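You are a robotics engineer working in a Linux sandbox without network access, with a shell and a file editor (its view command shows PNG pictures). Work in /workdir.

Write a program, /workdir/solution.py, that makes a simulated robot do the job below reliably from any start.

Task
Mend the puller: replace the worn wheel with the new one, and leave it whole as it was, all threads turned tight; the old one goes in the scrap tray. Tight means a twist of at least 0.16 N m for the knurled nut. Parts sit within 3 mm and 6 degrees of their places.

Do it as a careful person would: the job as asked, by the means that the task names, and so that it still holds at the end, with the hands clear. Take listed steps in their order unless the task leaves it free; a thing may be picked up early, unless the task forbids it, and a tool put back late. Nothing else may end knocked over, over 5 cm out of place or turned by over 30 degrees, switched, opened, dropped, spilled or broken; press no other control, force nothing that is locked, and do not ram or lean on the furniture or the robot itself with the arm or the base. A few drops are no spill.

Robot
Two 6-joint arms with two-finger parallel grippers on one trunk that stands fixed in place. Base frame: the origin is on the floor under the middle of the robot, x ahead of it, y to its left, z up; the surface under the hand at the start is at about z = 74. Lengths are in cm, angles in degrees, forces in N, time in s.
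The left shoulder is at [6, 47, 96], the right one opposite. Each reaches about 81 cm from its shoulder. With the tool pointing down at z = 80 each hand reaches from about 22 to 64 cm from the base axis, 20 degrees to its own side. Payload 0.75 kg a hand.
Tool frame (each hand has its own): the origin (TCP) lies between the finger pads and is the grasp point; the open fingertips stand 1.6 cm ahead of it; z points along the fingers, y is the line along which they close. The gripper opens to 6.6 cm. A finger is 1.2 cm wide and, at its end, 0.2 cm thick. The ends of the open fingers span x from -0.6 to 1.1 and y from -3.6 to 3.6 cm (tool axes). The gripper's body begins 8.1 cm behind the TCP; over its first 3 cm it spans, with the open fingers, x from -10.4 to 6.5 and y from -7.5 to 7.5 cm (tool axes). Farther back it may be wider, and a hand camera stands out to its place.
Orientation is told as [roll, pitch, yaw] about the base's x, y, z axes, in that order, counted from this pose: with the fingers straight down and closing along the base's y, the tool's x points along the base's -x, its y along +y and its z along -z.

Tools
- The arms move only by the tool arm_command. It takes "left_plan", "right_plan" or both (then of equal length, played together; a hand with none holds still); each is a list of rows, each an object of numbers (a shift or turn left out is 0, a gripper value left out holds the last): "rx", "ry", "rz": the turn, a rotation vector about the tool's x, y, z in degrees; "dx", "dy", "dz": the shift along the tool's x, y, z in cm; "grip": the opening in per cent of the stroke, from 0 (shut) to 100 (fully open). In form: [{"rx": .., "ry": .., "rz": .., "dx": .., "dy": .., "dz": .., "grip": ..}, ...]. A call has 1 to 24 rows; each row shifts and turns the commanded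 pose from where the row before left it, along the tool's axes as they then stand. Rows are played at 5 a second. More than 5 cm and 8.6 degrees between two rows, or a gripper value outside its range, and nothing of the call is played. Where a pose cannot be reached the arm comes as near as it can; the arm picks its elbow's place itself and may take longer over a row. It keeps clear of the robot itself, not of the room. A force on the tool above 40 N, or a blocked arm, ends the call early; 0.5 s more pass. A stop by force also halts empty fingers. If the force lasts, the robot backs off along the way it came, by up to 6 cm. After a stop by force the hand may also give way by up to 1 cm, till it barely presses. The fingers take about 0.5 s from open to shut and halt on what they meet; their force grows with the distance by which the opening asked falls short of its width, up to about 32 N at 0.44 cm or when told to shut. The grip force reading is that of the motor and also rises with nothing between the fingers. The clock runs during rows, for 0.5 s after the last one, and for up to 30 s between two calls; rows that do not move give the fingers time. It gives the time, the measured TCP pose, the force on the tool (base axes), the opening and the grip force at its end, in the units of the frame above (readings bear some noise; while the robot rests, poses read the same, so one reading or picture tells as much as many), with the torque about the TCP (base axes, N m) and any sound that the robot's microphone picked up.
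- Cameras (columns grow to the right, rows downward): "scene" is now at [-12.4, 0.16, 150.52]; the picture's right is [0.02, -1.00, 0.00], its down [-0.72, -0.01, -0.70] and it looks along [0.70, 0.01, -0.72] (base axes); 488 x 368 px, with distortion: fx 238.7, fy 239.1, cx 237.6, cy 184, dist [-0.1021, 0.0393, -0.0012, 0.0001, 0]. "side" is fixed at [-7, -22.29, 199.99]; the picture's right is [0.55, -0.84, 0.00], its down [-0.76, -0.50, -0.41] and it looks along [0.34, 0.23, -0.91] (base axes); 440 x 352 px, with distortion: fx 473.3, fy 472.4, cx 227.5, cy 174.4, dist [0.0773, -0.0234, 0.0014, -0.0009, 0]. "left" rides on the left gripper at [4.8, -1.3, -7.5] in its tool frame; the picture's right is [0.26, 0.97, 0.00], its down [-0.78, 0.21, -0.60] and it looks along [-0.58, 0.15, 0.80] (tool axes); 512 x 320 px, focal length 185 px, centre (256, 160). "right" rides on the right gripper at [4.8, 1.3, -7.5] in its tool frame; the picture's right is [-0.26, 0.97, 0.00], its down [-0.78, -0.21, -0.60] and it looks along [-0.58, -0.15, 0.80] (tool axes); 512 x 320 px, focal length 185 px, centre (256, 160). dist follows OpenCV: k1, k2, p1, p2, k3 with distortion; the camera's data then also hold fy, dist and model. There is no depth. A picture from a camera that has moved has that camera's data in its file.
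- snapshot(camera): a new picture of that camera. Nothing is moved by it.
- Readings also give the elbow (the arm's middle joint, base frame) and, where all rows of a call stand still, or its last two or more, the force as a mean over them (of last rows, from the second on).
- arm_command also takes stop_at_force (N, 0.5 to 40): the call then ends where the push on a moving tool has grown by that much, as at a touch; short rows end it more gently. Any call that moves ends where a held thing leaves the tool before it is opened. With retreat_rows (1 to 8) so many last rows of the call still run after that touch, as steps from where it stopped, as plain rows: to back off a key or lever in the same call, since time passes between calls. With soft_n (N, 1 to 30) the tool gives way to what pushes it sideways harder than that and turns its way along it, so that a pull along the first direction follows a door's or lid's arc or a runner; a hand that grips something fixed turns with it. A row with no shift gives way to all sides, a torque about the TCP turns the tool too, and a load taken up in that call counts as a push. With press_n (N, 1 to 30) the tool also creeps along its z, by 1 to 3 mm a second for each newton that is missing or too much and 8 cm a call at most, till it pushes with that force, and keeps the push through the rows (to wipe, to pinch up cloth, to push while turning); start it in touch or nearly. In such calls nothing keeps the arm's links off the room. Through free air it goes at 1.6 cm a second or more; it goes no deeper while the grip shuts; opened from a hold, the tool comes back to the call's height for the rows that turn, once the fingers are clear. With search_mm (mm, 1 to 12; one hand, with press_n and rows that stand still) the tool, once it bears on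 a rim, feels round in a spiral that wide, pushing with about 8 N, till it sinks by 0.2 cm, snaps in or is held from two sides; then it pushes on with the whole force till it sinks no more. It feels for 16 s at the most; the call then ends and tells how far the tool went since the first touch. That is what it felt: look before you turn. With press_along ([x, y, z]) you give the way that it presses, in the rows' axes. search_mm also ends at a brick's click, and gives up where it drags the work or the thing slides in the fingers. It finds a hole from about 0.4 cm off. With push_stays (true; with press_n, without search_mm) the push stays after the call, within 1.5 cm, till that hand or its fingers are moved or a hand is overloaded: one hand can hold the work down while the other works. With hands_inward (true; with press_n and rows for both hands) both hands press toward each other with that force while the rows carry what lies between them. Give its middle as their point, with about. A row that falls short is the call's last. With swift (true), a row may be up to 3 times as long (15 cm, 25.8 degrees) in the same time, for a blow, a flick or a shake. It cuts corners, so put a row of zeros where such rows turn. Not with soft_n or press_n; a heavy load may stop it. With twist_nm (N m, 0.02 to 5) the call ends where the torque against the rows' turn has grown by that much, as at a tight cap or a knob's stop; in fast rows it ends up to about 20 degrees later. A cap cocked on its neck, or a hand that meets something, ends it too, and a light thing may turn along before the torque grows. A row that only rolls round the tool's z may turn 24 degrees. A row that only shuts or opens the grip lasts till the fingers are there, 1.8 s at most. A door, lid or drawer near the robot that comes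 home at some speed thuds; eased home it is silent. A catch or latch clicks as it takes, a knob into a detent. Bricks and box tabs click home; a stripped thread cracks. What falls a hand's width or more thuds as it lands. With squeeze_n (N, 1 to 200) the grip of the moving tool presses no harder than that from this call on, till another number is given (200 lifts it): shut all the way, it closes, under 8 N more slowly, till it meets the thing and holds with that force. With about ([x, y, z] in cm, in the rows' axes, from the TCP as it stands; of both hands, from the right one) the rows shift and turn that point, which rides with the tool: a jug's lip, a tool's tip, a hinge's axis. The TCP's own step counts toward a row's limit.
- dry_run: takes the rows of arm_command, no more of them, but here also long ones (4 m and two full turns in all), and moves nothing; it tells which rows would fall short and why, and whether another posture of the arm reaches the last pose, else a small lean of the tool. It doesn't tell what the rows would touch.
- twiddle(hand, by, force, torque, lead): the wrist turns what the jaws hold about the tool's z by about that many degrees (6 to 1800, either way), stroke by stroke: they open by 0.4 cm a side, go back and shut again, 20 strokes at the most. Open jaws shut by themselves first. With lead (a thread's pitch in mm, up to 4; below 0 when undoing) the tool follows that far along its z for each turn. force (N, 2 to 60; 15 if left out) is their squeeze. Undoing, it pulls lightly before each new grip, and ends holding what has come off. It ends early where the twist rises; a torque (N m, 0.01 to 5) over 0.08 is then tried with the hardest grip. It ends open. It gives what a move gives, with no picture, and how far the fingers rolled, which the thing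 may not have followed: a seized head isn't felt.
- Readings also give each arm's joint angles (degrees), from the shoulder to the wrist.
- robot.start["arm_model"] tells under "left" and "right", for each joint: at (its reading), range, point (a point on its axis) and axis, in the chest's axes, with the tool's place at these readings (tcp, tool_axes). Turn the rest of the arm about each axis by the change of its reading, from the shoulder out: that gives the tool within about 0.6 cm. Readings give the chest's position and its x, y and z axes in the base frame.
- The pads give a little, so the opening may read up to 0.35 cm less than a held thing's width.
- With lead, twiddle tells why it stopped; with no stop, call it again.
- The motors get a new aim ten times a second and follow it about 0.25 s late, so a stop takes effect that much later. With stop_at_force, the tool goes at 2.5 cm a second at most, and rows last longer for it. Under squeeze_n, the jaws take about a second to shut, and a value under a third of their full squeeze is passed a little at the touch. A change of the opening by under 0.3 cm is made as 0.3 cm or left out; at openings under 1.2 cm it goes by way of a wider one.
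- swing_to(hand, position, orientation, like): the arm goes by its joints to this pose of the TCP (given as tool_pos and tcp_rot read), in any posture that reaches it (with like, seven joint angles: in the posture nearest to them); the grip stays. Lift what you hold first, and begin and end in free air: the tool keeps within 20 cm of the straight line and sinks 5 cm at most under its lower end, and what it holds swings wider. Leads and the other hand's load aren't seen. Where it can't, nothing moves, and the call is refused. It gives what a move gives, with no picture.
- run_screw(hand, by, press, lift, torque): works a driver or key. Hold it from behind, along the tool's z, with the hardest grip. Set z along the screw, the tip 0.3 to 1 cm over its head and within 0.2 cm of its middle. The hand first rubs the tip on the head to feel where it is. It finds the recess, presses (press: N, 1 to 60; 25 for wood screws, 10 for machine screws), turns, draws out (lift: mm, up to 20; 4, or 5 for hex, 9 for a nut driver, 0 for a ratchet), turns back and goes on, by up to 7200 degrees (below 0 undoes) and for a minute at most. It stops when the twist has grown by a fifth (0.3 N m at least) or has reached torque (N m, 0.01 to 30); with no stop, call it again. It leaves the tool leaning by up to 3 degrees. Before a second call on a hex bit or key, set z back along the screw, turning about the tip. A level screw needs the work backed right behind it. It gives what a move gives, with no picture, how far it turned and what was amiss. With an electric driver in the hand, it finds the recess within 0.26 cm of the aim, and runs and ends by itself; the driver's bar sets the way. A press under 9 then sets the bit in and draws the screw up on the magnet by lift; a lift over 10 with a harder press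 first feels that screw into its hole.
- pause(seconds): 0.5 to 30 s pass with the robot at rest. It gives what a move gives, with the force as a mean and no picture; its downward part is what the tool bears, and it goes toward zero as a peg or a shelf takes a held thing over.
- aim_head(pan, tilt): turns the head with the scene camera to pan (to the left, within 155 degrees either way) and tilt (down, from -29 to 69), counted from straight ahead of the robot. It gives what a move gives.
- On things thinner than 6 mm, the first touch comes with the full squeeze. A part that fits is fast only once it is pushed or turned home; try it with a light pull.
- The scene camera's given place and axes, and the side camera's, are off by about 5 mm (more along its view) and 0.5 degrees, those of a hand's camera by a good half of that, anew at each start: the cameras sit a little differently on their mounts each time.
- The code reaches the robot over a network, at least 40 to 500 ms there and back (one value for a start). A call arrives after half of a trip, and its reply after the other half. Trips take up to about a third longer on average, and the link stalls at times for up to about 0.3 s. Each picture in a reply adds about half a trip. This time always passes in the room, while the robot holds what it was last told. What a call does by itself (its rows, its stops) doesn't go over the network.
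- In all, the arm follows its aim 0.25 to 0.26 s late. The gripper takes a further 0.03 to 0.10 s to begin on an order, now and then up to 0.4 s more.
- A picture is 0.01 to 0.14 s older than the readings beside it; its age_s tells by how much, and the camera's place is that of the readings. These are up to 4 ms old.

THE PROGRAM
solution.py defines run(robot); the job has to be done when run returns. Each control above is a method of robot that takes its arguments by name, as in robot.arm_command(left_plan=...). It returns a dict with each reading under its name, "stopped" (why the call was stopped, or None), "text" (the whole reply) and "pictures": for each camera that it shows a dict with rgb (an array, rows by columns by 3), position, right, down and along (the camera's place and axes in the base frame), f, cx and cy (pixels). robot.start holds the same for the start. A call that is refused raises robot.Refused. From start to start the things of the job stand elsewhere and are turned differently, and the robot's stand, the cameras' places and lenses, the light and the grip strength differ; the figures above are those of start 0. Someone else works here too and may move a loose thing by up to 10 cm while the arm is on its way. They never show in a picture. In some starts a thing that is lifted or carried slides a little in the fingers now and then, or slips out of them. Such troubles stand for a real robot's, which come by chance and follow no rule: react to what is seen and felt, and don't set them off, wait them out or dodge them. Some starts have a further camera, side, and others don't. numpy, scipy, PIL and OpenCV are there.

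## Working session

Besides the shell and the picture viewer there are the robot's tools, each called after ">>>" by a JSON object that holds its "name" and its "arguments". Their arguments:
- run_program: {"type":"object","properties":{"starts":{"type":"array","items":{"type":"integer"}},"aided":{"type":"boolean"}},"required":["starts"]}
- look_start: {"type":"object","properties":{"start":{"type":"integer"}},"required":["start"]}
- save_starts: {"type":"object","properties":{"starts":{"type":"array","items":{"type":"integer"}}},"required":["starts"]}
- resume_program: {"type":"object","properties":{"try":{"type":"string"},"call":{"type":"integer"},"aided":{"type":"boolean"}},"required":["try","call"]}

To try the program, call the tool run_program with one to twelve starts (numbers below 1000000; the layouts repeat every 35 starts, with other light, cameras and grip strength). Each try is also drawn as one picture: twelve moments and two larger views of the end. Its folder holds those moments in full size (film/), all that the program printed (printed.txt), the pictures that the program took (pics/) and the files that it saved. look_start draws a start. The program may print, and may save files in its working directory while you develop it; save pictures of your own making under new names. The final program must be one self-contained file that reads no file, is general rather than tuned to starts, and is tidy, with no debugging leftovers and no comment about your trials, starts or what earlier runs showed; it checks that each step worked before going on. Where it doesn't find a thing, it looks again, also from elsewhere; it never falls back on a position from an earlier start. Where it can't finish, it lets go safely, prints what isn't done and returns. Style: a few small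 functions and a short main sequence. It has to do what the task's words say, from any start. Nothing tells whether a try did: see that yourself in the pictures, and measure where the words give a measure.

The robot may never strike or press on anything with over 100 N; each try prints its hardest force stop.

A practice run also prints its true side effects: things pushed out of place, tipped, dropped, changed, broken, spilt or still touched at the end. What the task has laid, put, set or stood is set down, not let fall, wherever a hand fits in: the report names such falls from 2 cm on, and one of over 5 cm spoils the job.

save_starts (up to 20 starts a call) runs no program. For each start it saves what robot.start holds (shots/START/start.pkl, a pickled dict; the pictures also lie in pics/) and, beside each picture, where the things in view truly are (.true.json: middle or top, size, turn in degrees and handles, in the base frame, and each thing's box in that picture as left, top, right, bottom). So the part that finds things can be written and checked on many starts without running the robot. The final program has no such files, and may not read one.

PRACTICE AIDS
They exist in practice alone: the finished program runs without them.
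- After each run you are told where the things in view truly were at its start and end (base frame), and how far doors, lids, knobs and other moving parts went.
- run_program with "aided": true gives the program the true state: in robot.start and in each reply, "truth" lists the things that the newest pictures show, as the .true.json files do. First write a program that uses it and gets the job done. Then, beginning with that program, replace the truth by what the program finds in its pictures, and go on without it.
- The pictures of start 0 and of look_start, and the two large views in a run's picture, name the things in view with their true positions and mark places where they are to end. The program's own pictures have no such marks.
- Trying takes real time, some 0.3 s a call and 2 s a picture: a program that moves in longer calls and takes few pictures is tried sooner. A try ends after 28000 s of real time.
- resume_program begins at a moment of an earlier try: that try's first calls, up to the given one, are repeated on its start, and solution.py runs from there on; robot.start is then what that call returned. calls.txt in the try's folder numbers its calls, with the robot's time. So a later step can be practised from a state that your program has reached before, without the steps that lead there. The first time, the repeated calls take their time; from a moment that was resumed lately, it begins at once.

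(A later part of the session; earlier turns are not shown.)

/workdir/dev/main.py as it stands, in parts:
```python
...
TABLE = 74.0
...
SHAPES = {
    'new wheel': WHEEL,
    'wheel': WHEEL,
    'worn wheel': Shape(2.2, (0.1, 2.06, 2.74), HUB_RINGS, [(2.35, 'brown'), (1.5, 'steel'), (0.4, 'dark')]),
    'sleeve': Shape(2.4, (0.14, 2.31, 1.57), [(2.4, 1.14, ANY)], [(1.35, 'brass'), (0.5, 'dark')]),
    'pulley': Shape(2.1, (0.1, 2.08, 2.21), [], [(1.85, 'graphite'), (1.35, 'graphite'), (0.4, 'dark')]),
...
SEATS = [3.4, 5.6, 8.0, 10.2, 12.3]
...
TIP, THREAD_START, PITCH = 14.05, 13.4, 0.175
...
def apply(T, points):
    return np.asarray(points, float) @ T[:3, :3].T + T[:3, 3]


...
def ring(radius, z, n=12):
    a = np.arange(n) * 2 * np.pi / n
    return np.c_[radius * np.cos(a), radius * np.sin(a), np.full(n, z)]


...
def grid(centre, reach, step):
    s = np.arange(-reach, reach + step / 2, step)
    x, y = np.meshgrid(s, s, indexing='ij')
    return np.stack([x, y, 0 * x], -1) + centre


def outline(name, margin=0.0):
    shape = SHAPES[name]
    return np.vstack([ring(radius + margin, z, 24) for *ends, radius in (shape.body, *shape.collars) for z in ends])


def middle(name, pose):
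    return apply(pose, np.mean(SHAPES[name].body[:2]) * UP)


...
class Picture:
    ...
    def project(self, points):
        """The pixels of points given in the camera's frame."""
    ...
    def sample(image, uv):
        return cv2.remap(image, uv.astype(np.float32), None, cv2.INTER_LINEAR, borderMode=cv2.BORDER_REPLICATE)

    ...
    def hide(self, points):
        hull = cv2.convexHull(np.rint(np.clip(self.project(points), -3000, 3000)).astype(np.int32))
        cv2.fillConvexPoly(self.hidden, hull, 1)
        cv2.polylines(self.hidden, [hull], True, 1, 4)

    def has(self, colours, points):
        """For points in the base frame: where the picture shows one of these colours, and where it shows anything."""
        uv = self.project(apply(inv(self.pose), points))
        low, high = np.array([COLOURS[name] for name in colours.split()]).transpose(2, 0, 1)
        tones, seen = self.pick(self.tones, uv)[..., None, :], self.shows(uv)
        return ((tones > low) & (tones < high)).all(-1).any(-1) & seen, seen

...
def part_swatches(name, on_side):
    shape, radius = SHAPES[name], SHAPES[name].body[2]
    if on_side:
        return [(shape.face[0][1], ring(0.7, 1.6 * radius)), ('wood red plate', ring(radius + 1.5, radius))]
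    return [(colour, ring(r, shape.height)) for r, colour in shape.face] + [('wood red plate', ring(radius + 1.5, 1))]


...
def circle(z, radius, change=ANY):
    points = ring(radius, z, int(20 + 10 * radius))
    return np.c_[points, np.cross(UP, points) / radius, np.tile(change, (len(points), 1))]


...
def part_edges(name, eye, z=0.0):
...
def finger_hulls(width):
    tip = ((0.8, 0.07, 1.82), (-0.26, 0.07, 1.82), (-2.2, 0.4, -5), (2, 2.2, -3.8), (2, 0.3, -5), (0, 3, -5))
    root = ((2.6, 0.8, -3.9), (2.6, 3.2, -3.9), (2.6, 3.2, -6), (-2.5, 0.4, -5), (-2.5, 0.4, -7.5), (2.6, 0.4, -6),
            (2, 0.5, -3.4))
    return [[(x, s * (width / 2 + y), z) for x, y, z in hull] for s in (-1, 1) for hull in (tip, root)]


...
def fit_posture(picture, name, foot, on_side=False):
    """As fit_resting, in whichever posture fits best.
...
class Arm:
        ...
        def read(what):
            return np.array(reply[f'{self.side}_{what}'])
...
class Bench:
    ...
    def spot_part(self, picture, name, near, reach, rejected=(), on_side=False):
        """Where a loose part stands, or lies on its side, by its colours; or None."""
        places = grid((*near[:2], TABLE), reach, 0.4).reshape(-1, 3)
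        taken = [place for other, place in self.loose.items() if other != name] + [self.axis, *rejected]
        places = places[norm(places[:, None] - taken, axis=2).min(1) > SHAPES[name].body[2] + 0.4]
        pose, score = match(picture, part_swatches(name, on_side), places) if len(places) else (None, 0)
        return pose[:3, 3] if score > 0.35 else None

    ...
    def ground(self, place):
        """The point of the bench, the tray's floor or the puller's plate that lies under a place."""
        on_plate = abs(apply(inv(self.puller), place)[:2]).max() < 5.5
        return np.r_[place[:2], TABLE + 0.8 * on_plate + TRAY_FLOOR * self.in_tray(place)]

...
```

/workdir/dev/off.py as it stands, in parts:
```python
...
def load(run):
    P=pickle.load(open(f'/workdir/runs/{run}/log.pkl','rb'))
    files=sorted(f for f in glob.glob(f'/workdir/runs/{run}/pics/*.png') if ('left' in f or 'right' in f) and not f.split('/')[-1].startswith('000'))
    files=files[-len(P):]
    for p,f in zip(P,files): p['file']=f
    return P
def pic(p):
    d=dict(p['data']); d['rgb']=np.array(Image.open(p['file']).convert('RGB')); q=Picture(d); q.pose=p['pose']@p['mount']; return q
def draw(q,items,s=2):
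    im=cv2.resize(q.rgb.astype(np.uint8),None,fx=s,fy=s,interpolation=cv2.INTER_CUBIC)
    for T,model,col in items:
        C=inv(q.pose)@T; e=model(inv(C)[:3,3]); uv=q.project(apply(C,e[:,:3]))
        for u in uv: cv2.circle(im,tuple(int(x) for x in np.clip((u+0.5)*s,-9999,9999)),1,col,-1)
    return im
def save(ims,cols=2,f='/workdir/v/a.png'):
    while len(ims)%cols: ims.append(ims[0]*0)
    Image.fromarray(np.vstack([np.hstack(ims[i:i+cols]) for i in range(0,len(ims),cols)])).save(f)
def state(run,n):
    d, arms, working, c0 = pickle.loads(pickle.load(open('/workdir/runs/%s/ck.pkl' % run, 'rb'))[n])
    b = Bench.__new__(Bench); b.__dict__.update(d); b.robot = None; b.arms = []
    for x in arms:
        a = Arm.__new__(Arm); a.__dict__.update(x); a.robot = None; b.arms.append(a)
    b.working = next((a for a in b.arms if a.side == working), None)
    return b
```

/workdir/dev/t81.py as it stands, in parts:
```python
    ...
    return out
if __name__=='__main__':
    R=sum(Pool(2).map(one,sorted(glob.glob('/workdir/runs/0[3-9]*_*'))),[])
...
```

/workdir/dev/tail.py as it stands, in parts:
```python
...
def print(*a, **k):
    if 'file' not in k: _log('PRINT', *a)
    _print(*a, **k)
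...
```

>>> {"name": "resume_program", "arguments": {"try": "055_start150", "call": 248, "aided": true}}

```text
start 150: the program ran to its end; ended at 720 s after 136 calls; force stops 4, the hardest at 51 N; side effects: puller pulley on the floor; picture: runs/057_start150/film.png
truly, at the start (base frame, cm): wheel middle [28.1, 17.2, 75.1], turned -82.0 degrees; spacer sleeve middle [33.9, 27.6, 80.8], turned -45.0 degrees; wheel middle [33.9, 27.6, 83.1], turned -45.0 degrees; toothed pulley middle [33.9, 27.6, 85.2], turned -45.0 degrees; knurled nut middle [33.9, 27.6, 87.3], turned -45.0 degrees; worn wheel middle [33.9, 27.6, 78.5], turned -45.0 degrees; scrap tray top [45.4, 17.5, 74.4], turned -45.0 degrees; binding thread cone middle [47.9, -0.5, 82.4], turned 5.0 degrees; puller leaflet middle [54.3, 46.2, 87.3], turned -40.0 degrees; binding thread cone middle [56.7, 8.3, 82.4], turned 55.0 degrees; scrap tray middle [45.4, 17.5, 75.5], turned -45.0 degrees; door lever middle [28.5, 79.6, 102.1], turned to -0.0 degrees (shut 0.0, open 40.0)
truly, at the end (base frame, cm): wheel middle [34.0, 27.6, 78.5], turned 8.0 degrees; spacer sleeve middle [34.0, 27.5, 80.8], turned -135.0 degrees; wheel middle [34.0, 27.6, 83.1], turned -50.0 degrees; toothed pulley middle [119.5, -10.5, 1.0], turned 127.0 degrees; knurled nut middle [34.0, 9.0, 75.0], turned 66.0 degrees; worn wheel middle [45.2, 18.5, 75.5], turned 74.0 degrees; scrap tray top [45.3, 17.6, 74.4], turned -45.0 degrees; scrap tray middle [45.3, 17.6, 75.5], turned -45.0 degrees; puller leaflet middle [57.5, 49.1, 87.3], turned -45.0 degrees
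truly, parts that move: door lever turns from 0 (shut) to 40 (open) degrees: -0 at the start, -0 to 10.5 on the way, -0 at the end; door turns from 0 (shut) to 100 (open) degrees: -0 at the start, -0 to -0 on the way, -0 at the end
Setback the left arm was held up on its way
Setback: the pulley is not where it was.
Setback: the pulley is not where it was.
Setback: the left arm was held up on its way.
Setback: the left arm was held up on its way.
Setback: the left arm was held up on its way.
Setback: the left arm was held up on its way.
Setback: the left arm was held up on its way.
Stuck the pulley could not be moved
```

```bash
cd /workdir; grep -v "match\|fit_part\|fit9" runs/057_start150/log.txt | cut -c1-230 | head -150
```

```text
254    0 start [31.33 29.75 93.66] 0.0 clock: 419.2
left_tool_pos: [31.22, 28.84, 93.62]
left_tcp_rot: [-0.6, -1.7, -29.4]
left_ft_force: [-0.8, 0.7, -0.5]
left_torque: [-0.01, -0.01, 0.01]
left_width: 0.0
left_finger_force: 23.6
left_joint angles: [35.5, -5.0, 0.0, 120.3, 0.5, 63.0, 5.8]
left_elbow: [8.71, 45.12, 126.38]
right_tool_pos: [27.63, -33.72, 109.98]
right_tcp_rot: [0.9, -25.6, 31.9]
right_ft_force: [-0.4, 0.7, 1.0]
right_torque: [-0.01, 0.02, -0.01]
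right_width: 6.6
right_finger_force: 0.1
right_joint angles: [30.3, -36.2, 0.0, 118.0, 1.7, 72.7, -2.0]
right_elbow: [-5.1, -53.5, 123.71]
left joints allow a turn about the
254    0 == recover  pulley
255  421    grip 100 6.6 0.0
256  422    l move [-2.29  1.41 22.66] miss [-0.12  0.03 -0.66] 1.1 F [ 1.6 -0.6 -3.9] w 6.60
257  424    l move [-5.03  3.56 22.54] miss [-0.07 -0.    0.17] 0.3 F [ 3.2 -2.3  1.1] w 6.60
258  424    TRUE wheel [ 0.  18.6  3.4] tilt 0 yaw 8.0; spacer sleeve [ 0.  18.5  5.6] tilt 0 yaw -135.0; wheel [ 0.  18.6  8. ] tilt 0 yaw -50.0; toothed pulley [ 85.5  -19.5  -74.05] tilt 0 yaw 127.0; knurled nut [0. 0. 0.] tilt
258  424    height_on_shaft pulley -> None
259  427    l move [-6.91  0.03 22.2 ] miss [ 0.01  0.13 -0.04] 0.3 F [-1.7  4.2 -1.9] w 6.60
260  427    height_on_shaft pulley -> None
261  431    l move [-2.33  6.51 22.2 ] miss [-0.05 -0.17 -0.14] 0.6 F [-3.3  0.6 -2.3] w 6.60
262  431    height_on_shaft pulley -> None
262  431 == search  pulley
263  434    l move [-7.3   5.01 23.34] miss [ 0.07 -0.01  0.15] 0.6 F [ 3.6 -4.1 -0.2] w 6.60
264  434    discern pulley -> None
265  438    l move [-9.2   1.49 23.  ] miss [ 0.01  0.08 -0.16] 0.5 F [-1.2  3.6 -0.9] w 6.60
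266  438    discern pulley -> None
267  442    l move [-4.59  7.94 23.  ] miss [-0.1  -0.03  0.  ] 0.4 F [-3.3  0.8 -2. ] w 6.60
268  442    discern pulley -> None
269  447    l move [ 8.42  2.6  22.54] miss [-0.03 -0.11 -0.12] 0.3 F [-4.5  3.  -1. ] w 6.60
270  447    discern pulley -> [64.9   9.49 76.27]
270  447    plan pulley -> None
271  450    l move [ 7.2  -1.21 22.2 ] miss [ 0.05  0.1  -0.01] 0.2 F [-4.6  3.5 -1.1] w 6.60
272  450    discern pulley -> [63.43 29.   76.23]
272  450    plan pulley -> (243.03,left,40,0,[62.41 28.62 74.  ],[61.83 28.34 76.28])
273  455    l move [21.88 -3.13 10.71] miss [ 0.   -0.06  0.16] 0.4 F [ 1.1 -0.1  3.1] w 6.60
274  455    discern pulley -> None
275  461    l move [10.54  5.98 22.2 ] miss [ 0.08 -0.01 -0.18] 0.4 F [ 1.3 -0.9 -4.3] w 6.60
276  461    discern pulley -> [64.22 12.03 76.19]
276  461    plan pulley -> None
277  465    l move [-1.73 14.42 22.54] miss [-0.04  0.03  0.18] 0.6 F [ 4.2 -1.2 -0.4] w 6.60
278  465    discern pulley -> [27.51 57.46 76.21]
278  465    plan pulley -> (32.51,left,30,0,[28.54 57.1  74.  ],[28.33 57.56 76.38])
279  470    !! ['stopped in row 15 (left hand): the arm was blocked (hand on something outside); the commanded pose is now the measured one']
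279  470    l move [-7.53 34.26 11.9 ] miss [ 0.23 -0.44  4.85] 1.5 F [-1.1 -2.5  0.7] w 6.60
279  470 PRINT Setback the left arm was held up on its way
279  470    plan pulley -> None
279  470    plan pulley -> (0.44,left,0,0,[33.62 28.32 84.2 ],[33.62 28.32 86.52])
279  470    plan pulley -> (126.60,left,30,30,[36.62  2.82 74.  ],[36.14  2.96 76.38])
279  470 == pick_up left  pulley 30 30
280  475    !! ['heard: thud']
280  475    l move [-8.27  2.01 12.7 ] miss [ 0.15  0.69 -0.5 ] 1.3 F [-0.9 -0.5  2.4] w 6.60
281  475 PRINT Setback: the pulley is not where it was.
281  475 == recover  pulley
282  477    grip 100 6.6 0.0
283  478    l move [-11.15   2.89  17.5 ] miss [-0.11 -0.09  0.2 ] 0.6 F [ 1.3  0.5 -3.7] w 6.60
283  478 == search  pulley
284  481    l move [-7.3   5.01 23.34] miss [ 0.   -0.03 -0.27] 0.7 F [-3.5  1.5 -2.7] w 6.60
285  481    discern pulley -> None
286  484    l move [-9.2   1.49 23.  ] miss [ 0.04  0.04 -0.08] 0.3 F [-2.1  3.3 -3.5] w 6.60
287  484    discern pulley -> None
288  490    l move [-4.59  7.94 23.  ] miss [-0.05 -0.16  0.03] 0.6 F [-4.2  0.8 -1.6] w 6.60
289  490    discern pulley -> None
290  494    l move [ 8.42  2.6  22.54] miss [-0.    0.08  0.02] 0.3 F [-5.   1.8 -0.3] w 6.60
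291  494    discern pulley -> None
292  497    l move [ 7.2  -1.21 22.2 ] miss [ 0.08 -0.02  0.08] 0.2 F [-4.4  3.1 -1.9] w 6.60
293  497    discern pulley -> [63.16 28.8  76.19]
293  497    plan pulley -> (251.95,left,40,0,[62.13 29.16 74.  ],[61.56 28.87 76.28])
294  502    l move [21.63 -2.64 10.71] miss [ 0.06 -0.29  0.09] 0.5 F [ 1.6 -1.5  2.3] w 6.60
295  502    discern pulley -> None
296  508    l move [10.54  5.98 22.2 ] miss [-0.07  0.39 -0.35] 0.8 F [ 2.7 -1.1 -2.2] w 6.60
297  508    discern pulley -> [65.7  10.5  76.25]
297  508    plan pulley -> None
298  512    l move [-1.73 14.42 22.54] miss [-0.03  0.02  0.33] 0.8 F [ 5.5 -0.6 -0.4] w 6.60
299  512    discern pulley -> None
300  516    l move [-1.95 10.43 22.2 ] miss [ 0.09 -0.02 -0.21] 0.5 F [-2.1  2.1 -2.6] w 6.60
301  516    discern pulley -> [31.37 34.71 77.02]
301  516    plan pulley -> (26.14,left,30,0,[32.14 33.94 74.8 ],[32.12 34.44 77.18])
302  523    l move [-1.71 11.61 12.7 ] miss [ 0.05 -0.22  0.09] 0.5 F [0.4 1.2 2.3] w 6.60
303  523    discern pulley -> [35.58 31.15 77.07]
303  523 == turn_up  pulley [35.58 31.15 77.07]
305  531    l move [ 7.48  4.57 13.21] miss [-0.11  0.17 -0.06] 0.4 F [ 1.5 -0.3  2.3] w 6.60
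306  531 PRINT Setback: the pulley is not where it was.
306  531 == recover  pulley
307  532    grip 100 6.6 0.0
308  533    l move [10.3   5.61 17.5 ] miss [ 0.01 -0.02 -0.02] 0.3 F [-7.   1.9  0. ] w 6.60
308  533 == search  pulley
309  537    l move [-4.38  5.66 23.34] miss [-0.02 -0.03 -0.08] 0.7 F [ 2.9 -2.7  0.1] w 6.60
310  537    discern pulley -> None
311  541    l move [-5.98  2.   23.  ] miss [-0.04  0.04 -0.07] 0.5 F [-1.   2.8 -0.8] w 6.60
312  541    discern pulley -> None
313  546    l move [-1.93  8.82 23.  ] miss [-0.06  0.05  0.07] 0.8 F [-3.3  0.9 -1.3] w 6.60
314  546    discern pulley -> None
315  550    l move [ 8.42  2.6  22.54] miss [-0.08 -0.01 -0.11] 0.5 F [-4.3  2.5 -1.7] w 6.60
316  550    discern pulley -> None
317  554    l move [ 7.2  -1.21 22.2 ] miss [-0.04 -0.15 -0.04] 0.4 F [-3.9  3.2 -1.2] w 6.60
318  554    discern pulley -> [62.93 28.35 76.21]
318  554    plan pulley -> (234.61,left,40,0,[62.05 28.99 74.  ],[61.47 28.7  76.28])
319  558    l move [21.53 -2.79 10.71] miss [0.16 0.14 0.21] 0.6 F [ 0.1 -0.8  2.4] w 6.60
320  558    discern pulley -> None
321  565    l move [10.54  5.98 22.2 ] miss [-0.06  0.02 -0.23] 0.8 F [ 0.6 -1.1 -3.2] w 6.60
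322  565    discern pulley -> [64.4  29.54 73.95]
322  565    plan pulley -> (310.26,left,40,0,[64.4  29.54 74.  ],[64.42 30.18 76.28])
323  569    !! ['stopped in row 12 (left hand): the force on the tool passed its limit at 40 N (the readings are from after the stop); the commanded pose is now the measured one']
323  569    l move [31.07  8.93 10.71] miss [ 0.11 -3.44  4.42] 5.9 F [ 7.7 -2.1  2.2] w 6.60
323  569 PRINT Setback: the left arm was held up on its way.
323  569 == recover  pulley
324  570    grip 100 6.57 0.1
325  572    l move [31.18  7.46 17.5 ] miss [-0.04  0.28  0.2 ] 0.3 F [-2.9 -0.9 -2.8] w 6.60
325  572 == search  pulley
326  575    l move [-4.38  5.66 23.34] miss [0.06 0.23 0.19] 1.4 F [ 4.  -2.1  1.1] w 6.60
327  575    discern pulley -> None
328  579    l move [-5.98  2.   23.  ] miss [ 0.04 -0.02 -0.25] 0.5 F [-1.1  4.  -1.9] w 6.60
329  579    discern pulley -> None
330  584    l move [-1.93  8.82 23.  ] miss [-0.03 -0.01  0.03] 0.7 F [-3.7  0.5 -1.2] w 6.60
331  584    discern pulley -> [35.95 34.28 77.01]
331  584    plan pulley -> (34.04,left,30,0,[35.16 33.52 74.8 ],[35.   33.99 77.18])
332  588    l move [-0.42 10.86 12.7 ] miss [ 0.09 -0.07  0.13] 0.1 F [ 0.9 -0.9  2.3] w 6.60
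333  588    discern pulley -> None
334  592    l move [ 8.42  2.6  22.54] miss [-0.22  0.04 -0.22] 0.5 F [-4.6  2.3 -1.4] w 6.60
335  592    discern pulley -> [64.91  9.54 76.25]
335  592    plan pulley -> None
336  596    l move [ 7.2  -1.21 22.2 ] miss [0.21 0.02 0.08] 0.5 F [-3.   3.1 -1. ] w 6.60
337  596    discern pulley -> [59.85 43.23 74.59]
337  596    plan pulley -> (0.42,left,0,0,[59.71 43.43 74.  ],[59.71 43.43 76.32])
338  601    l move [26.09 15.1  13.32] miss [ 0.82 -1.03  2.78] 5.6 F [-4.2 -4.4 31.1] w 6.51
339  601    discern pulley -> None
340  605    l move [10.54  5.98 22.2 ] miss [-1.15  1.88 -2.22] 5.8 F [ 6.6 -0.8 -0.9] w 6.60
341  605    discern pulley -> [65.91 12.76 76.23]
341  605    plan pulley -> None
342  609    l move [-1.73 14.42 22.54] miss [-0.01  0.06  0.1 ] 0.6 F [ 5.8 -0.5 -0.7] w 6.60
343  609    discern pulley -> None
344  613    l move [-1.95 10.43 22.2 ] miss [-0.06  0.12 -0.07] 0.5 F [-1.8  0.9 -2. ] w 6.60
345  613    discern pulley -> None
346  618    l move [-0.53 18.23 22.2 ] miss [ 0.05 -0.21 -0.01] 0.4 F [-2.7 -1.  -1.4] w 6.60
347  618    discern pulley -> [45.33 57.29 74.01]
347  618    plan pulley -> (103.65,left,0,0,[45.33 57.29 74.  ],[45.33 57.29 76.32])
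348  622    !! ['stopped in row 10 (left hand): the force on the tool passed its limit at 40 N (the readings are from after the stop); the commanded pose is now the measured one']
348  622    l move [11.71 28.96 13.32] miss [ 0.2  -0.75  4.29] 1.5 F [ 2.1 -1.  -0.9] w 6.57
348  622 PRINT Setback: the left arm was held up on its way.
348  622 == recover  pulley
349  623    grip 100 6.57 0.1
350  625    l move [11.89 28.25 20.63] miss [0.03 0.25 0.19] 0.8 F [-0.6  0.  -4.5] w 6.60
350  625 == search  pulley
```

```bash
cd /workdir; cat > dev/t82.py <<'EOF'
from off import *
b=state('056_start150',254)
d=json.load(open('/workdir/runs/056_start150/pics/001_scene.json'))
print(d.keys())
d['rgb']=np.array(Image.open('/workdir/runs/056_start150/pics/001_scene.png').convert('RGB'))
d['f']=d.get('f',d.get('fx'))
p=Picture(d)
cells=grid(b.axis,45,0.125)
uv=p.project(apply(inv(p.pose),cells))
im=p.sample(p.rgb,uv).astype(np.uint8)[::-1,::-1].copy()
def px(x): return (int(720-(x[1]-b.axis[1]+45)*8),int(720-(x[0]-b.axis[0]+45)*8))
im2=im.copy()
for t in b.tall: cv2.circle(im2,px(t),2,(255,0,0) if t[2]>85 else (255,160,0),-1)
for t in b.spots: cv2.circle(im2,px(t),2,(0,200,0),-1)
for t in [(27.5,57.5),(63.4,29),(64.9,9.5),(31.4,34.7),(35.6,31.2),(59.9,43.2),(45.3,57.3)]: cv2.circle(im2,px(t),8,(0,255,255),2)
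save([im,im2])
EOF
cd dev; python3 t82.py
```

```text
dict_keys(['position', 'right', 'down', 'along', 'f', 'cx', 'cy', 'fy', 'dist', 'model', 'age_s'])
```

View /workdir/v/a.png

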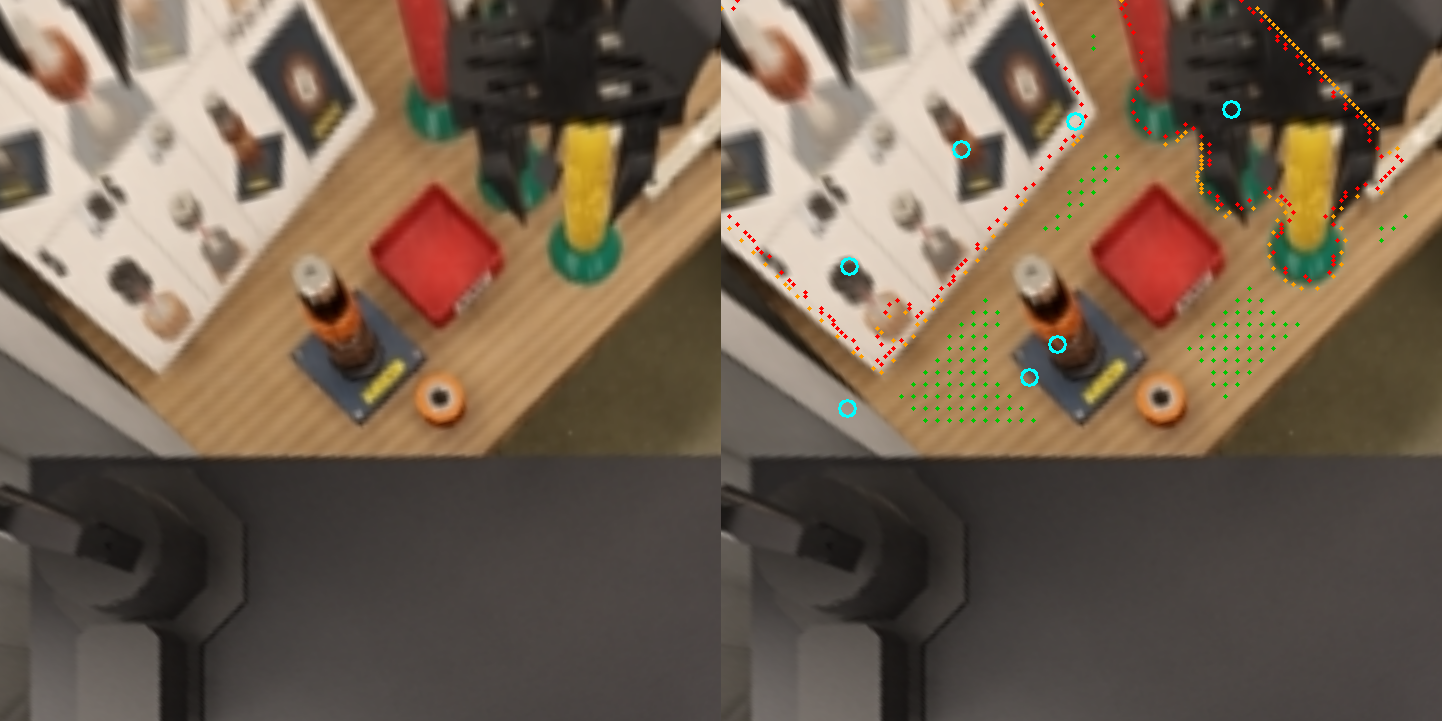

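```bash
cd /workdir; for f in $(grep -l "== search" runs/*/log.txt); do d=$(dirname $f); echo $d $(grep -c "discern" $f) $(grep "== search" $f | awk '{print $NF}' | sort | uniq -c | tr -s ' \n' ' ') truth:$(grep -c TRUE $f) turnup:$(grep -c "== turn_up" $f) $(ls $d | grep -c ck.pkl); done; cat dev/x2.py; cat dev/x3.py; du -sh runs
```

```text
runs/022_start26 0 6 sleeve truth:15 turnup:0 1
runs/022_start32 0 7 pulley truth:18 turnup:0 1
runs/022_start4 0 1 wheel truth:24 turnup:0 1
runs/022_start5 0 6 pulley 1 sleeve truth:24 turnup:0 1
runs/022_start7 0 6 pulley truth:18 turnup:0 1
runs/025_start10 0 2 sleeve truth:24 turnup:0 1
runs/025_start24 0 1 sleeve truth:22 turnup:0 1
runs/025_start27 0 5 nut truth:31 turnup:0 1
runs/025_start32 0 1 nut truth:3 turnup:0 1
runs/026_start10 0 6 wheel truth:11 turnup:0 1
runs/028_start10 0 1 pulley 4 wheel truth:31 turnup:0 1
runs/028_start11 0 1 sleeve truth:25 turnup:0 1
runs/028_start17 0 1 pulley truth:26 turnup:0 1
runs/028_start18 0 1 sleeve 1 wheel truth:26 turnup:0 1
runs/029_start10 0 1 wheel truth:32 turnup:0 1
runs/029_start31 0 1 nut truth:26 turnup:0 1
runs/029_start33 0 1 nut truth:5 turnup:0 1
runs/030_start36 0 1 wheel truth:25 turnup:0 1
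runs/030_start40 0 1 wheel truth:26 turnup:0 1
runs/030_start43 0 1 nut 1 pulley truth:30 turnup:0 1
runs/035_start54 20 2 nut 2 pulley 1 sleeve 5 wheel truth:23 turnup:3 1
runs/036_start54 27 2 nut 1 sleeve truth:4 turnup:0 1
runs/038_start54 20 1 nut 5 pulley 1 sleeve 2 wheel truth:8 turnup:1 1
runs/039_start54 101 10 nut 10 pulley 1 sleeve 10 wheel truth:14 turnup:12 1
runs/041_start55 21 5 nut 1 pulley 1 sleeve 1 wheel truth:9 turnup:6 1
runs/042_start64 2 1 sleeve truth:25 turnup:0 1
runs/043_start62 2 1 nut truth:23 turnup:0 1
runs/043_start68 2 1 sleeve truth:27 turnup:0 1
runs/043_start69 2 1 sleeve truth:25 turnup:0 1
runs/045_start70 2 1 pulley truth:24 turnup:0 1
runs/045_start71 4 2 wheel truth:23 turnup:0 1
runs/045_start72 2 1 sleeve truth:24 turnup:0 1
runs/045_start73 2 1 sleeve truth:24 turnup:0 1
runs/045_start75 2 1 pulley truth:25 turnup:0 1
runs/045_start77 2 1 pulley truth:24 turnup:0 1
runs/045_start78 2 1 nut truth:25 turnup:0 1
runs/045_start79 12 6 pulley truth:28 turnup:2 1
runs/046_start207 2 1 sleeve truth:27 turnup:0 1
runs/046_start67 2 1 wheel truth:31 turnup:0 1
runs/047_start137 2 1 wheel truth:26 turnup:0 1
runs/047_start97 2 1 pulley truth:24 turnup:0 1
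runs/051_start110 2 1 sleeve truth:25 turnup:0 1
runs/052_start118 4 1 nut 1 pulley truth:42 turnup:0 1
runs/052_start121 8 2 sleeve 1 wheel truth:31 turnup:1 1
runs/052_start123 2 1 sleeve truth:24 turnup:0 1
runs/053_start118 6 3 nut truth:7 turnup:2 1
runs/054_start131 2 1 wheel truth:22 turnup:0 1
runs/054_start136 2 1 sleeve truth:22 turnup:0 1
runs/057_start150 50 7 pulley truth:1 turnup:2 1

def _stress(robot, run, n, seed, names):
    bench = _restore(robot, run, n)
    rng = np.random.default_rng(seed)
    for name in names:
        if name not in bench.loose: continue
        try:
            def up(bench, name): return fetch(bench, name, parking(bench, name), hands_for(bench, None))
            how = persist(up, name, bench); arm = how.arm
            a = rng.uniform(0, 2 * np.pi); spot = bench.spots[rng.choice(np.flatnonzero((norm(bench.spots - bench.axis, axis=1) < 16) & (bench.spots[:, 0] > 31) & (norm(bench.spots - arm.shoulder, axis=1) < 56)))]
            arm.travel(arm.aimed(spot + 19 * UP, np.clip(arm.lean + rng.choice([-1, 1]) * rng.uniform(8, 35), -15, 60), rng.uniform(-60, 60)))
            let_go(arm); _log('DROP', name, spot - _S['axis']); t0 = _S['clock']
            first = [1]
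            def again(bench, name):
                if first: first.pop(); raise Setback('dropped')
                if not locate(bench.working, bench, name, 2): raise Setback('not upright')
            persist(again, name, bench)
            _log('RESULT ok', name, '%.0f s' % (_S['clock'] - t0))
        except (Stuck, Setback) as s:
            _log('RESULT FAIL', name, s); bench.loose.pop(name, None); names = [x for x in names if x != name]
            if bench.working.held: break
def _run(robot):
    _stress(robot, '032_start55', 136, 4, ['pulley', 'nut', 'sleeve', 'wheel', 'pulley', 'nut', 'sleeve', 'pulley', 'nut', 'wheel', 'nut', 'pulley', 'sleeve', 'nut'])

def _run(robot):
    bench = _restore(robot, '032_start54', 154)
    arm = bench.arms[0]; call_up(arm, bench); out = []
    arm.travel(arm.aimed(np.array([32, 5, 96.]), 10))
    def ok(T):
        last, rows = arm.forward(arm.q)[0], []
        for G in (frame((6, 0, 12)) @ T, frame((6, 0, 0)) @ T, T):
            r = inv(last) @ G; last = G
            rows.append(dict(zip(('dx', 'dy', 'dz', 'rx', 'ry', 'rz'), np.r_[r[:3, 3], rotvec(r)].tolist())))
        return 'every row is in reach' in robot.r.dry_run(left_plan=rows)['text']
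    for z in (76.4, 79):
      for lean in (-35, 0, 20, 45):
        for h in (-140, -110, -90, -60, -30, 0, 30):
            lo, hi = 12, 36
            for _ in range(6):
                m = (lo + hi) / 2
                if ok(frame((m, 2, z), tool_axes([0, -lean, h]))): hi = m
                else: lo = m
            out.append((z, lean, h, hi))
    pickle.dump(out, open('probe.pkl', 'wb'))
4.5G	runs
```

```bash
cd /workdir/dev; nproc; cat > t83.py <<'EOF'
from off import *
import re, multiprocessing as mp, os
NAMES={'pulley':'toothed pulley','nut':'knurled nut','sleeve':'spacer sleeve','wheel':'wheel','new wheel':'wheel','worn wheel':'worn wheel'}
def masked(p):
    q=pic(p)
    for hull in finger_hulls(p['width']): q.hide(apply(inv(p['mount']),hull))
    return q
def cands(q,b,name,near,reach):
    out=[]
    for on_side in (False,True):
        tried=[]
        while len(tried)<3:
            rough=b.spot_part(q,name,near,reach,tried,on_side)
            if rough is None: break
            tried.append(rough)
            pose,share=fit_posture(q,name,b.ground(rough),on_side)
            if share-0.04*on_side>0.55:
                r=SHAPES[name].body[2]; m=middle(name,pose)
                sur=[float(q.share('wood red plate',m+ring(r+d,0,24))) for d in (1.2,2.5)]
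                wood=float(q.share('wood red',m+ring(r+1.5,0,24)))
                out.append(dict(m=m,share=share,on_side=on_side,sur=sur,wood=wood,pose=pose,dist=norm(q.pose[:3,3]-m)))
    return out
def job(a):
    run,n,name,kind=a
    P={p['n']:p for p in load(run)}
    if n not in P: return []
    p=P[n]
    if p['held']: return []
    try: b=state(run,n)
    except Exception: return []
    q=masked(p)
    T=p['pose']; near=T[:3,3]+T[:3,2]*(T[2,3]-TABLE-8)/-T[2,2]
    res=cands(q,b,name,near,18)
    tr=[np.array(t['centre']) for t in (p['truth'] or []) if t['name']==NAMES[name] and 'centre' in t and t['centre'][2]<77.5 and t['centre'][2]>74]
    for c in res:
        c.update(run=run,n=n,name=name,kind=kind,file=p['file'],true=min([norm((t-c['m'])[:2]) for t in tr],default=99),hand=T[2,3]-TABLE)
    return res
if __name__=='__main__':
    jobs=[]
    for f in sorted(glob.glob('/workdir/runs/*/log.txt')):
        run=f.split('/')[-2]
        if int(run[:3])<35 or not os.path.exists(f.replace('log.txt','ck.pkl')): continue
        s=open(f).read()
        if 'TRUE' not in s: continue
        for m in re.finditer(r'^ *(\d+) +\d+ +discern ([a-z ]+) ->',s,re.M): jobs.append((run,int(m[1]),m[2],'search'))
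        if run[:3] in ('045','046','047','052','054'):
            ns=[p['n'] for p in load(run)][1:5]
            jobs+=[(run,n,name,'neg') for n in ns[1:3] for name in ('pulley','nut','sleeve')]
    print(len(jobs))
    with mp.Pool(os.cpu_count()) as pool: R=sum(pool.map(job,jobs,4),[])
    pickle.dump(R,open('t83.pkl','wb'))
EOF
export OMP_NUM_THREADS=1 OPENBLAS_NUM_THREADS=1; time python3 t83.py
```

```text
2
597
real	7m38.624s
user	14m32.266s
sys	0m9.565s
```

```bash
cd /workdir/dev; cat > t84.py <<'EOF'
from off import *
R=pickle.load(open('t83.pkl','rb'))
from collections import defaultdict
G=defaultdict(list)
for c in R: G[(c['run'],c['n'],c['name'],c['kind'])].append(c)
def sc(c): return c['share']-0.04*c['on_side']
T=[];F=[]
for k,cs in G.items():
    t=[c for c in cs if c['true']<1.5 and sc(c)>0.6]; f=[c for c in cs if c['true']>3 and sc(c)>0.6]
    if t: T.append(max(t,key=sc))
    if f: F.append(max(f,key=sc))
for L,n in ((T,'true'),(F,'false')):
    for name in ('pulley','nut','sleeve','wheel','new wheel','worn wheel'):
        for side in (False,True):
            l=[c for c in L if c['name']==name and c['on_side']==side]
            if l: print(n,name,'side' if side else 'face',len(l),'share',np.percentile([c['share'] for c in l],[0,10,50,90,100]),'sur1',np.percentile([c['sur'][0] for c in l],[0,10,50,90,100]),'sur2',np.percentile([c['sur'][1] for c in l],[0,10,50,90,100]))
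def crop(c):
    P={p['n']:p for p in load(c['run'])}; q=pic(P[c['n']])
    im=draw(q,[(c['pose'],lambda e:part_edges(c['name'],e),(0,255,0))],2)
    u=(q.project(apply(inv(q.pose),c['m']))*2).astype(int)
    im=cv2.copyMakeBorder(im,200,200,200,200,cv2.BORDER_CONSTANT); x,y=np.clip(u,0,(1023,639))+200
    o=im[y-70:y+70,x-70:x+70].copy()
    cv2.putText(o,'%s%s %.2f'%(c['name'][:3],'S' if c['on_side'] else '',c['share']),(2,12),0,0.4,(255,255,0),1)
    cv2.putText(o,'%.2f %.2f'%tuple(c['sur']),(2,134),0,0.4,(255,255,0),1)
    return o
F.sort(key=lambda c:-sc(c))
print(len(F)); save([crop(c) for c in F[:70]],10)
T.sort(key=lambda c:min(c['sur'])+sc(c))
save([crop(c) for c in T[:40]],10,'/workdir/v/b.png')
EOF
python3 t84.py
```

```text
true pulley face 48 share [0.62 0.64 0.92 0.97 0.99] sur1 [0.48 0.63 0.86 0.94 0.94] sur2 [0.6  0.74 0.86 0.94 0.94]
true pulley side 8 share [0.68 0.7  0.83 0.94 0.95] sur1 [0.41 0.57 0.78 0.94 0.94] sur2 [0.52 0.57 0.73 0.94 0.94]
true nut face 26 share [0.79 0.82 0.88 0.94 0.97] sur1 [0.44 0.64 0.94 0.94 0.94] sur2 [0.52 0.59 0.94 0.94 0.94]
true nut side 24 share [0.64 0.67 0.77 0.91 0.95] sur1 [0.78 0.94 0.94 0.94 0.94] sur2 [0.82 0.87 0.94 0.94 0.94]
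true sleeve face 24 share [0.71 0.79 0.87 0.91 0.96] sur1 [0.67 0.81 0.94 0.94 0.94] sur2 [0.52 0.68 0.88 0.94 0.94]
true sleeve side 4 share [0.71 0.73 0.8  0.89 0.92] sur1 [0.78 0.8  0.88 0.94 0.94] sur2 [0.9  0.91 0.94 0.94 0.94]
true wheel face 25 share [0.81 0.83 0.88 0.92 0.94] sur1 [0.1  0.68 0.86 0.94 0.94] sur2 [0.41 0.67 0.78 0.94 0.94]
true wheel side 2 share [0.79 0.81 0.88 0.96 0.98] sur1 [0.94 0.94 0.94 0.94 0.94] sur2 [0.94 0.94 0.94 0.94 0.94]
true new wheel face 4 share [0.87 0.88 0.91 0.91 0.91] sur1 [0.94 0.94 0.94 0.94 0.94] sur2 [0.75 0.76 0.86 0.94 0.94]
false pulley face 24 share [0.6  0.61 0.64 0.73 0.99] sur1 [0.03 0.11 0.37 0.63 0.94] sur2 [0.03 0.05 0.42 0.78 0.94]
false pulley side 54 share [0.64 0.65 0.7  0.77 0.91] sur1 [0.03 0.26 0.44 0.71 0.88] sur2 [0.03 0.33 0.53 0.75 0.94]
false nut face 14 share [0.6  0.6  0.64 0.89 0.94] sur1 [0.1  0.35 0.46 0.92 0.94] sur2 [0.33 0.37 0.67 0.94 0.94]
false nut side 13 share [0.64 0.65 0.69 0.74 0.78] sur1 [0.56 0.61 0.78 0.93 0.94] sur2 [0.52 0.59 0.71 0.91 0.94]
false sleeve face 3 share [0.66 0.66 0.69 0.71 0.71] sur1 [0.18 0.21 0.33 0.36 0.37] sur2 [0.14 0.18 0.33 0.38 0.4 ]
false sleeve side 89 share [0.64 0.65 0.72 0.85 0.97] sur1 [0.11 0.29 0.52 0.74 0.88] sur2 [0.25 0.36 0.62 0.79 0.92]
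false wheel face 8 share [0.86 0.86 0.91 0.95 0.95] sur1 [0.1  0.24 0.52 0.68 0.78] sur2 [0.37 0.45 0.56 0.8  0.82]
false wheel side 13 share [0.65 0.69 0.76 0.87 0.89] sur1 [0.18 0.23 0.57 0.72 0.75] sur2 [0.22 0.28 0.47 0.64 0.71]
218
```

View /workdir/v/a.png

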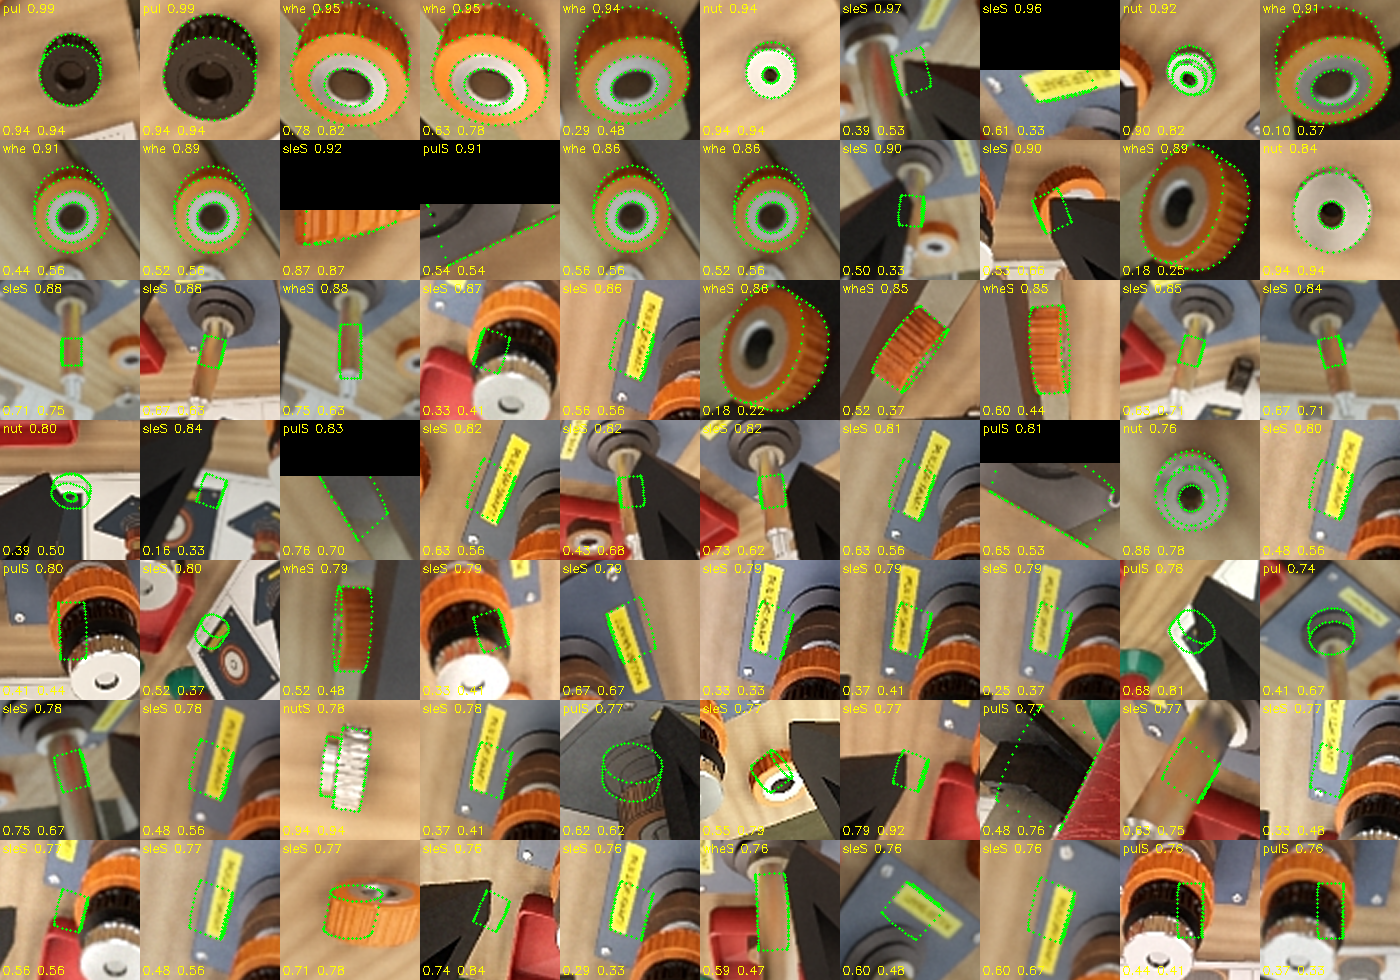

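View /workdir/v/b.png

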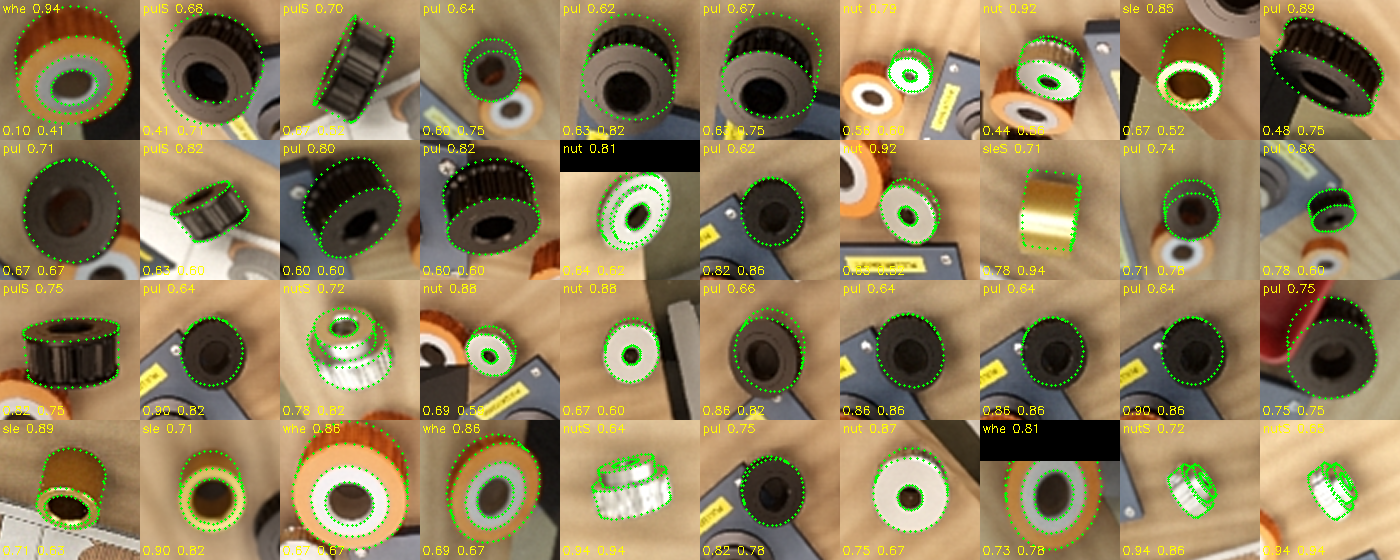

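```bash
cd /workdir/dev; cat > t85.py <<'EOF'
from off import *
from t83 import masked
R=pickle.load(open('t83.pkl','rb'))
from collections import defaultdict
G=defaultdict(list)
def sc(c): return c['share']-0.04*c['on_side']
for c in R:
    if sc(c)>0.6: G[(c['run'],c['n'],c['name'])].append(c)
OWN={'pulley':'graphite black','sleeve':'brass','nut':'steel','wheel':'orange steel','new wheel':'orange steel','worn wheel':'brown steel'}
cache={}
for (run,n,name),cs in G.items():
    if run not in cache: cache={run:{p['n']:p for p in load(run)}}
    q=masked(cache[run][n]); b=state(run,n)
    for c in cs:
        o=apply(c['pose'],outline(name)); m=c['m']
        ins=np.vstack([m+f*(o-m) for f in (0.55,0.8)])
        c['own']=float(q.share(OWN[name],ins)); c['bg']=float(q.share('wood plate red',ins)); c['ins']=ins
        c['seen0']=q.has('wood',ins)[1].mean()
    known=[apply(b.puller,np.vstack([ring(3.4,0.8),ring(3.0,SEATS[min(len(b.stack),4)]+0.3)])),apply(b.puller,np.vstack([ring(1.4,3),ring(1.2,TIP)])),
           apply(b.puller,[(x,y,0.8) for x in (-5.4,-3.6) for y in (-3.4,3.4)])]
    known+=[pl+outline(o,0.2) for o,pl in b.loose.items() if o!=name]
    for k in known: q.hide(apply(inv(q.pose),k))
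    for c in cs: c['seen']=q.has('wood',c['ins'])[1].mean(); del c['ins']
pickle.dump(G,open('t85.pkl','wb'))
EOF
time python3 t85.py
cat > t86.py <<'EOF'
from off import *
G=pickle.load(open('t85.pkl','rb'))
def sc(c): return c['share']-0.04*c['on_side']
T=[];F=[]
for k,cs in G.items():
    t=[c for c in cs if c['true']<1.5]; f=[c for c in cs if c['true']>3]
    if t: T.append(max(t,key=sc))
    F+=f
for L,n in ((T,'true'),(F,'false')):
    for name in ('pulley','nut','sleeve','wheel'):
        for side in (False,True):
            l=[c for c in L if c['name']==name and c['on_side']==side]
            if l: print(n,name,'side' if side else 'face',len(l),*[(k,np.percentile([c[k] for c in l],[0,10,50,90,100])) for k in ('own','bg','seen')])
EOF
python3 t86.py
```

```text
true pulley face 48 ('own', array([0.7 , 0.88, 0.94, 0.94, 0.94])) ('bg', array([0.03, 0.03, 0.03, 0.04, 0.08])) ('seen', array([0.54, 1.  , 1.  , 1.  , 1.  ]))
true pulley side 8 ('own', array([0.75, 0.75, 0.88, 0.94, 0.94])) ('bg', array([0.03, 0.03, 0.03, 0.03, 0.04])) ('seen', array([0.83, 0.85, 1.  , 1.  , 1.  ]))
true nut face 26 ('own', array([0.57, 0.8 , 0.86, 0.91, 0.92])) ('bg', array([0.03, 0.03, 0.03, 0.08, 0.16])) ('seen', array([0.06, 0.3 , 1.  , 1.  , 1.  ]))
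true nut side 24 ('own', array([0.43, 0.55, 0.76, 0.84, 0.88])) ('bg', array([0.06, 0.08, 0.15, 0.24, 0.35])) ('seen', array([1., 1., 1., 1., 1.]))
true sleeve face 24 ('own', array([0.25, 0.3 , 0.52, 0.66, 0.78])) ('bg', array([0.03, 0.03, 0.05, 0.09, 0.17])) ('seen', array([1., 1., 1., 1., 1.]))
true sleeve side 4 ('own', array([0.6 , 0.61, 0.66, 0.72, 0.74])) ('bg', array([0.03, 0.04, 0.09, 0.12, 0.12])) ('seen', array([1., 1., 1., 1., 1.]))
true wheel face 25 ('own', array([0.65, 0.73, 0.87, 0.91, 0.93])) ('bg', array([0.03, 0.04, 0.06, 0.15, 0.31])) ('seen', array([0.75, 0.98, 1.  , 1.  , 1.  ]))
true wheel side 2 ('own', array([0.79, 0.8 , 0.82, 0.85, 0.85])) ('bg', array([0.1 , 0.1 , 0.11, 0.12, 0.12])) ('seen', array([1., 1., 1., 1., 1.]))
false pulley face 40 ('own', array([0.2 , 0.38, 0.52, 0.79, 0.94])) ('bg', array([0.03, 0.03, 0.09, 0.42, 0.6 ])) ('seen', array([0.  , 0.  , 0.54, 1.  , 1.  ]))
false pulley side 68 ('own', array([0.05, 0.23, 0.54, 0.8 , 0.9 ])) ('bg', array([0.03, 0.04, 0.14, 0.34, 0.88])) ('seen', array([0.  , 0.  , 0.07, 1.  , 1.  ]))
false nut face 14 ('own', array([0.12, 0.46, 0.81, 0.91, 0.93])) ('bg', array([0.03, 0.03, 0.06, 0.08, 0.13])) ('seen', array([0.  , 0.  , 0.63, 1.  , 1.  ]))
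false nut side 16 ('own', array([0.61, 0.69, 0.79, 0.91, 0.93])) ('bg', array([0.03, 0.05, 0.52, 0.72, 0.84])) ('seen', array([0.42, 0.56, 0.88, 1.  , 1.  ]))
false sleeve face 7 ('own', array([0.03, 0.03, 0.13, 0.38, 0.49])) ('bg', array([0.06, 0.1 , 0.14, 0.4 , 0.59])) ('seen', array([0.  , 0.  , 0.16, 1.  , 1.  ]))
false sleeve side 136 ('own', array([0.03, 0.07, 0.38, 0.48, 0.88])) ('bg', array([0.03, 0.05, 0.22, 0.51, 0.9 ])) ('seen', array([0.  , 0.  , 0.02, 0.56, 1.  ]))
false wheel face 8 ('own', array([0.66, 0.67, 0.75, 0.84, 0.85])) ('bg', array([0.04, 0.04, 0.07, 0.12, 0.17])) ('seen', array([1., 1., 1., 1., 1.]))
false wheel side 16 ('own', array([0.24, 0.26, 0.64, 0.81, 0.85])) ('bg', array([0.05, 0.05, 0.25, 0.58, 0.7 ])) ('seen', array([0.  , 0.  , 0.19, 1.  , 1.  ]))
real	0m7.700s
user	0m6.943s
sys	0m0.716s
```

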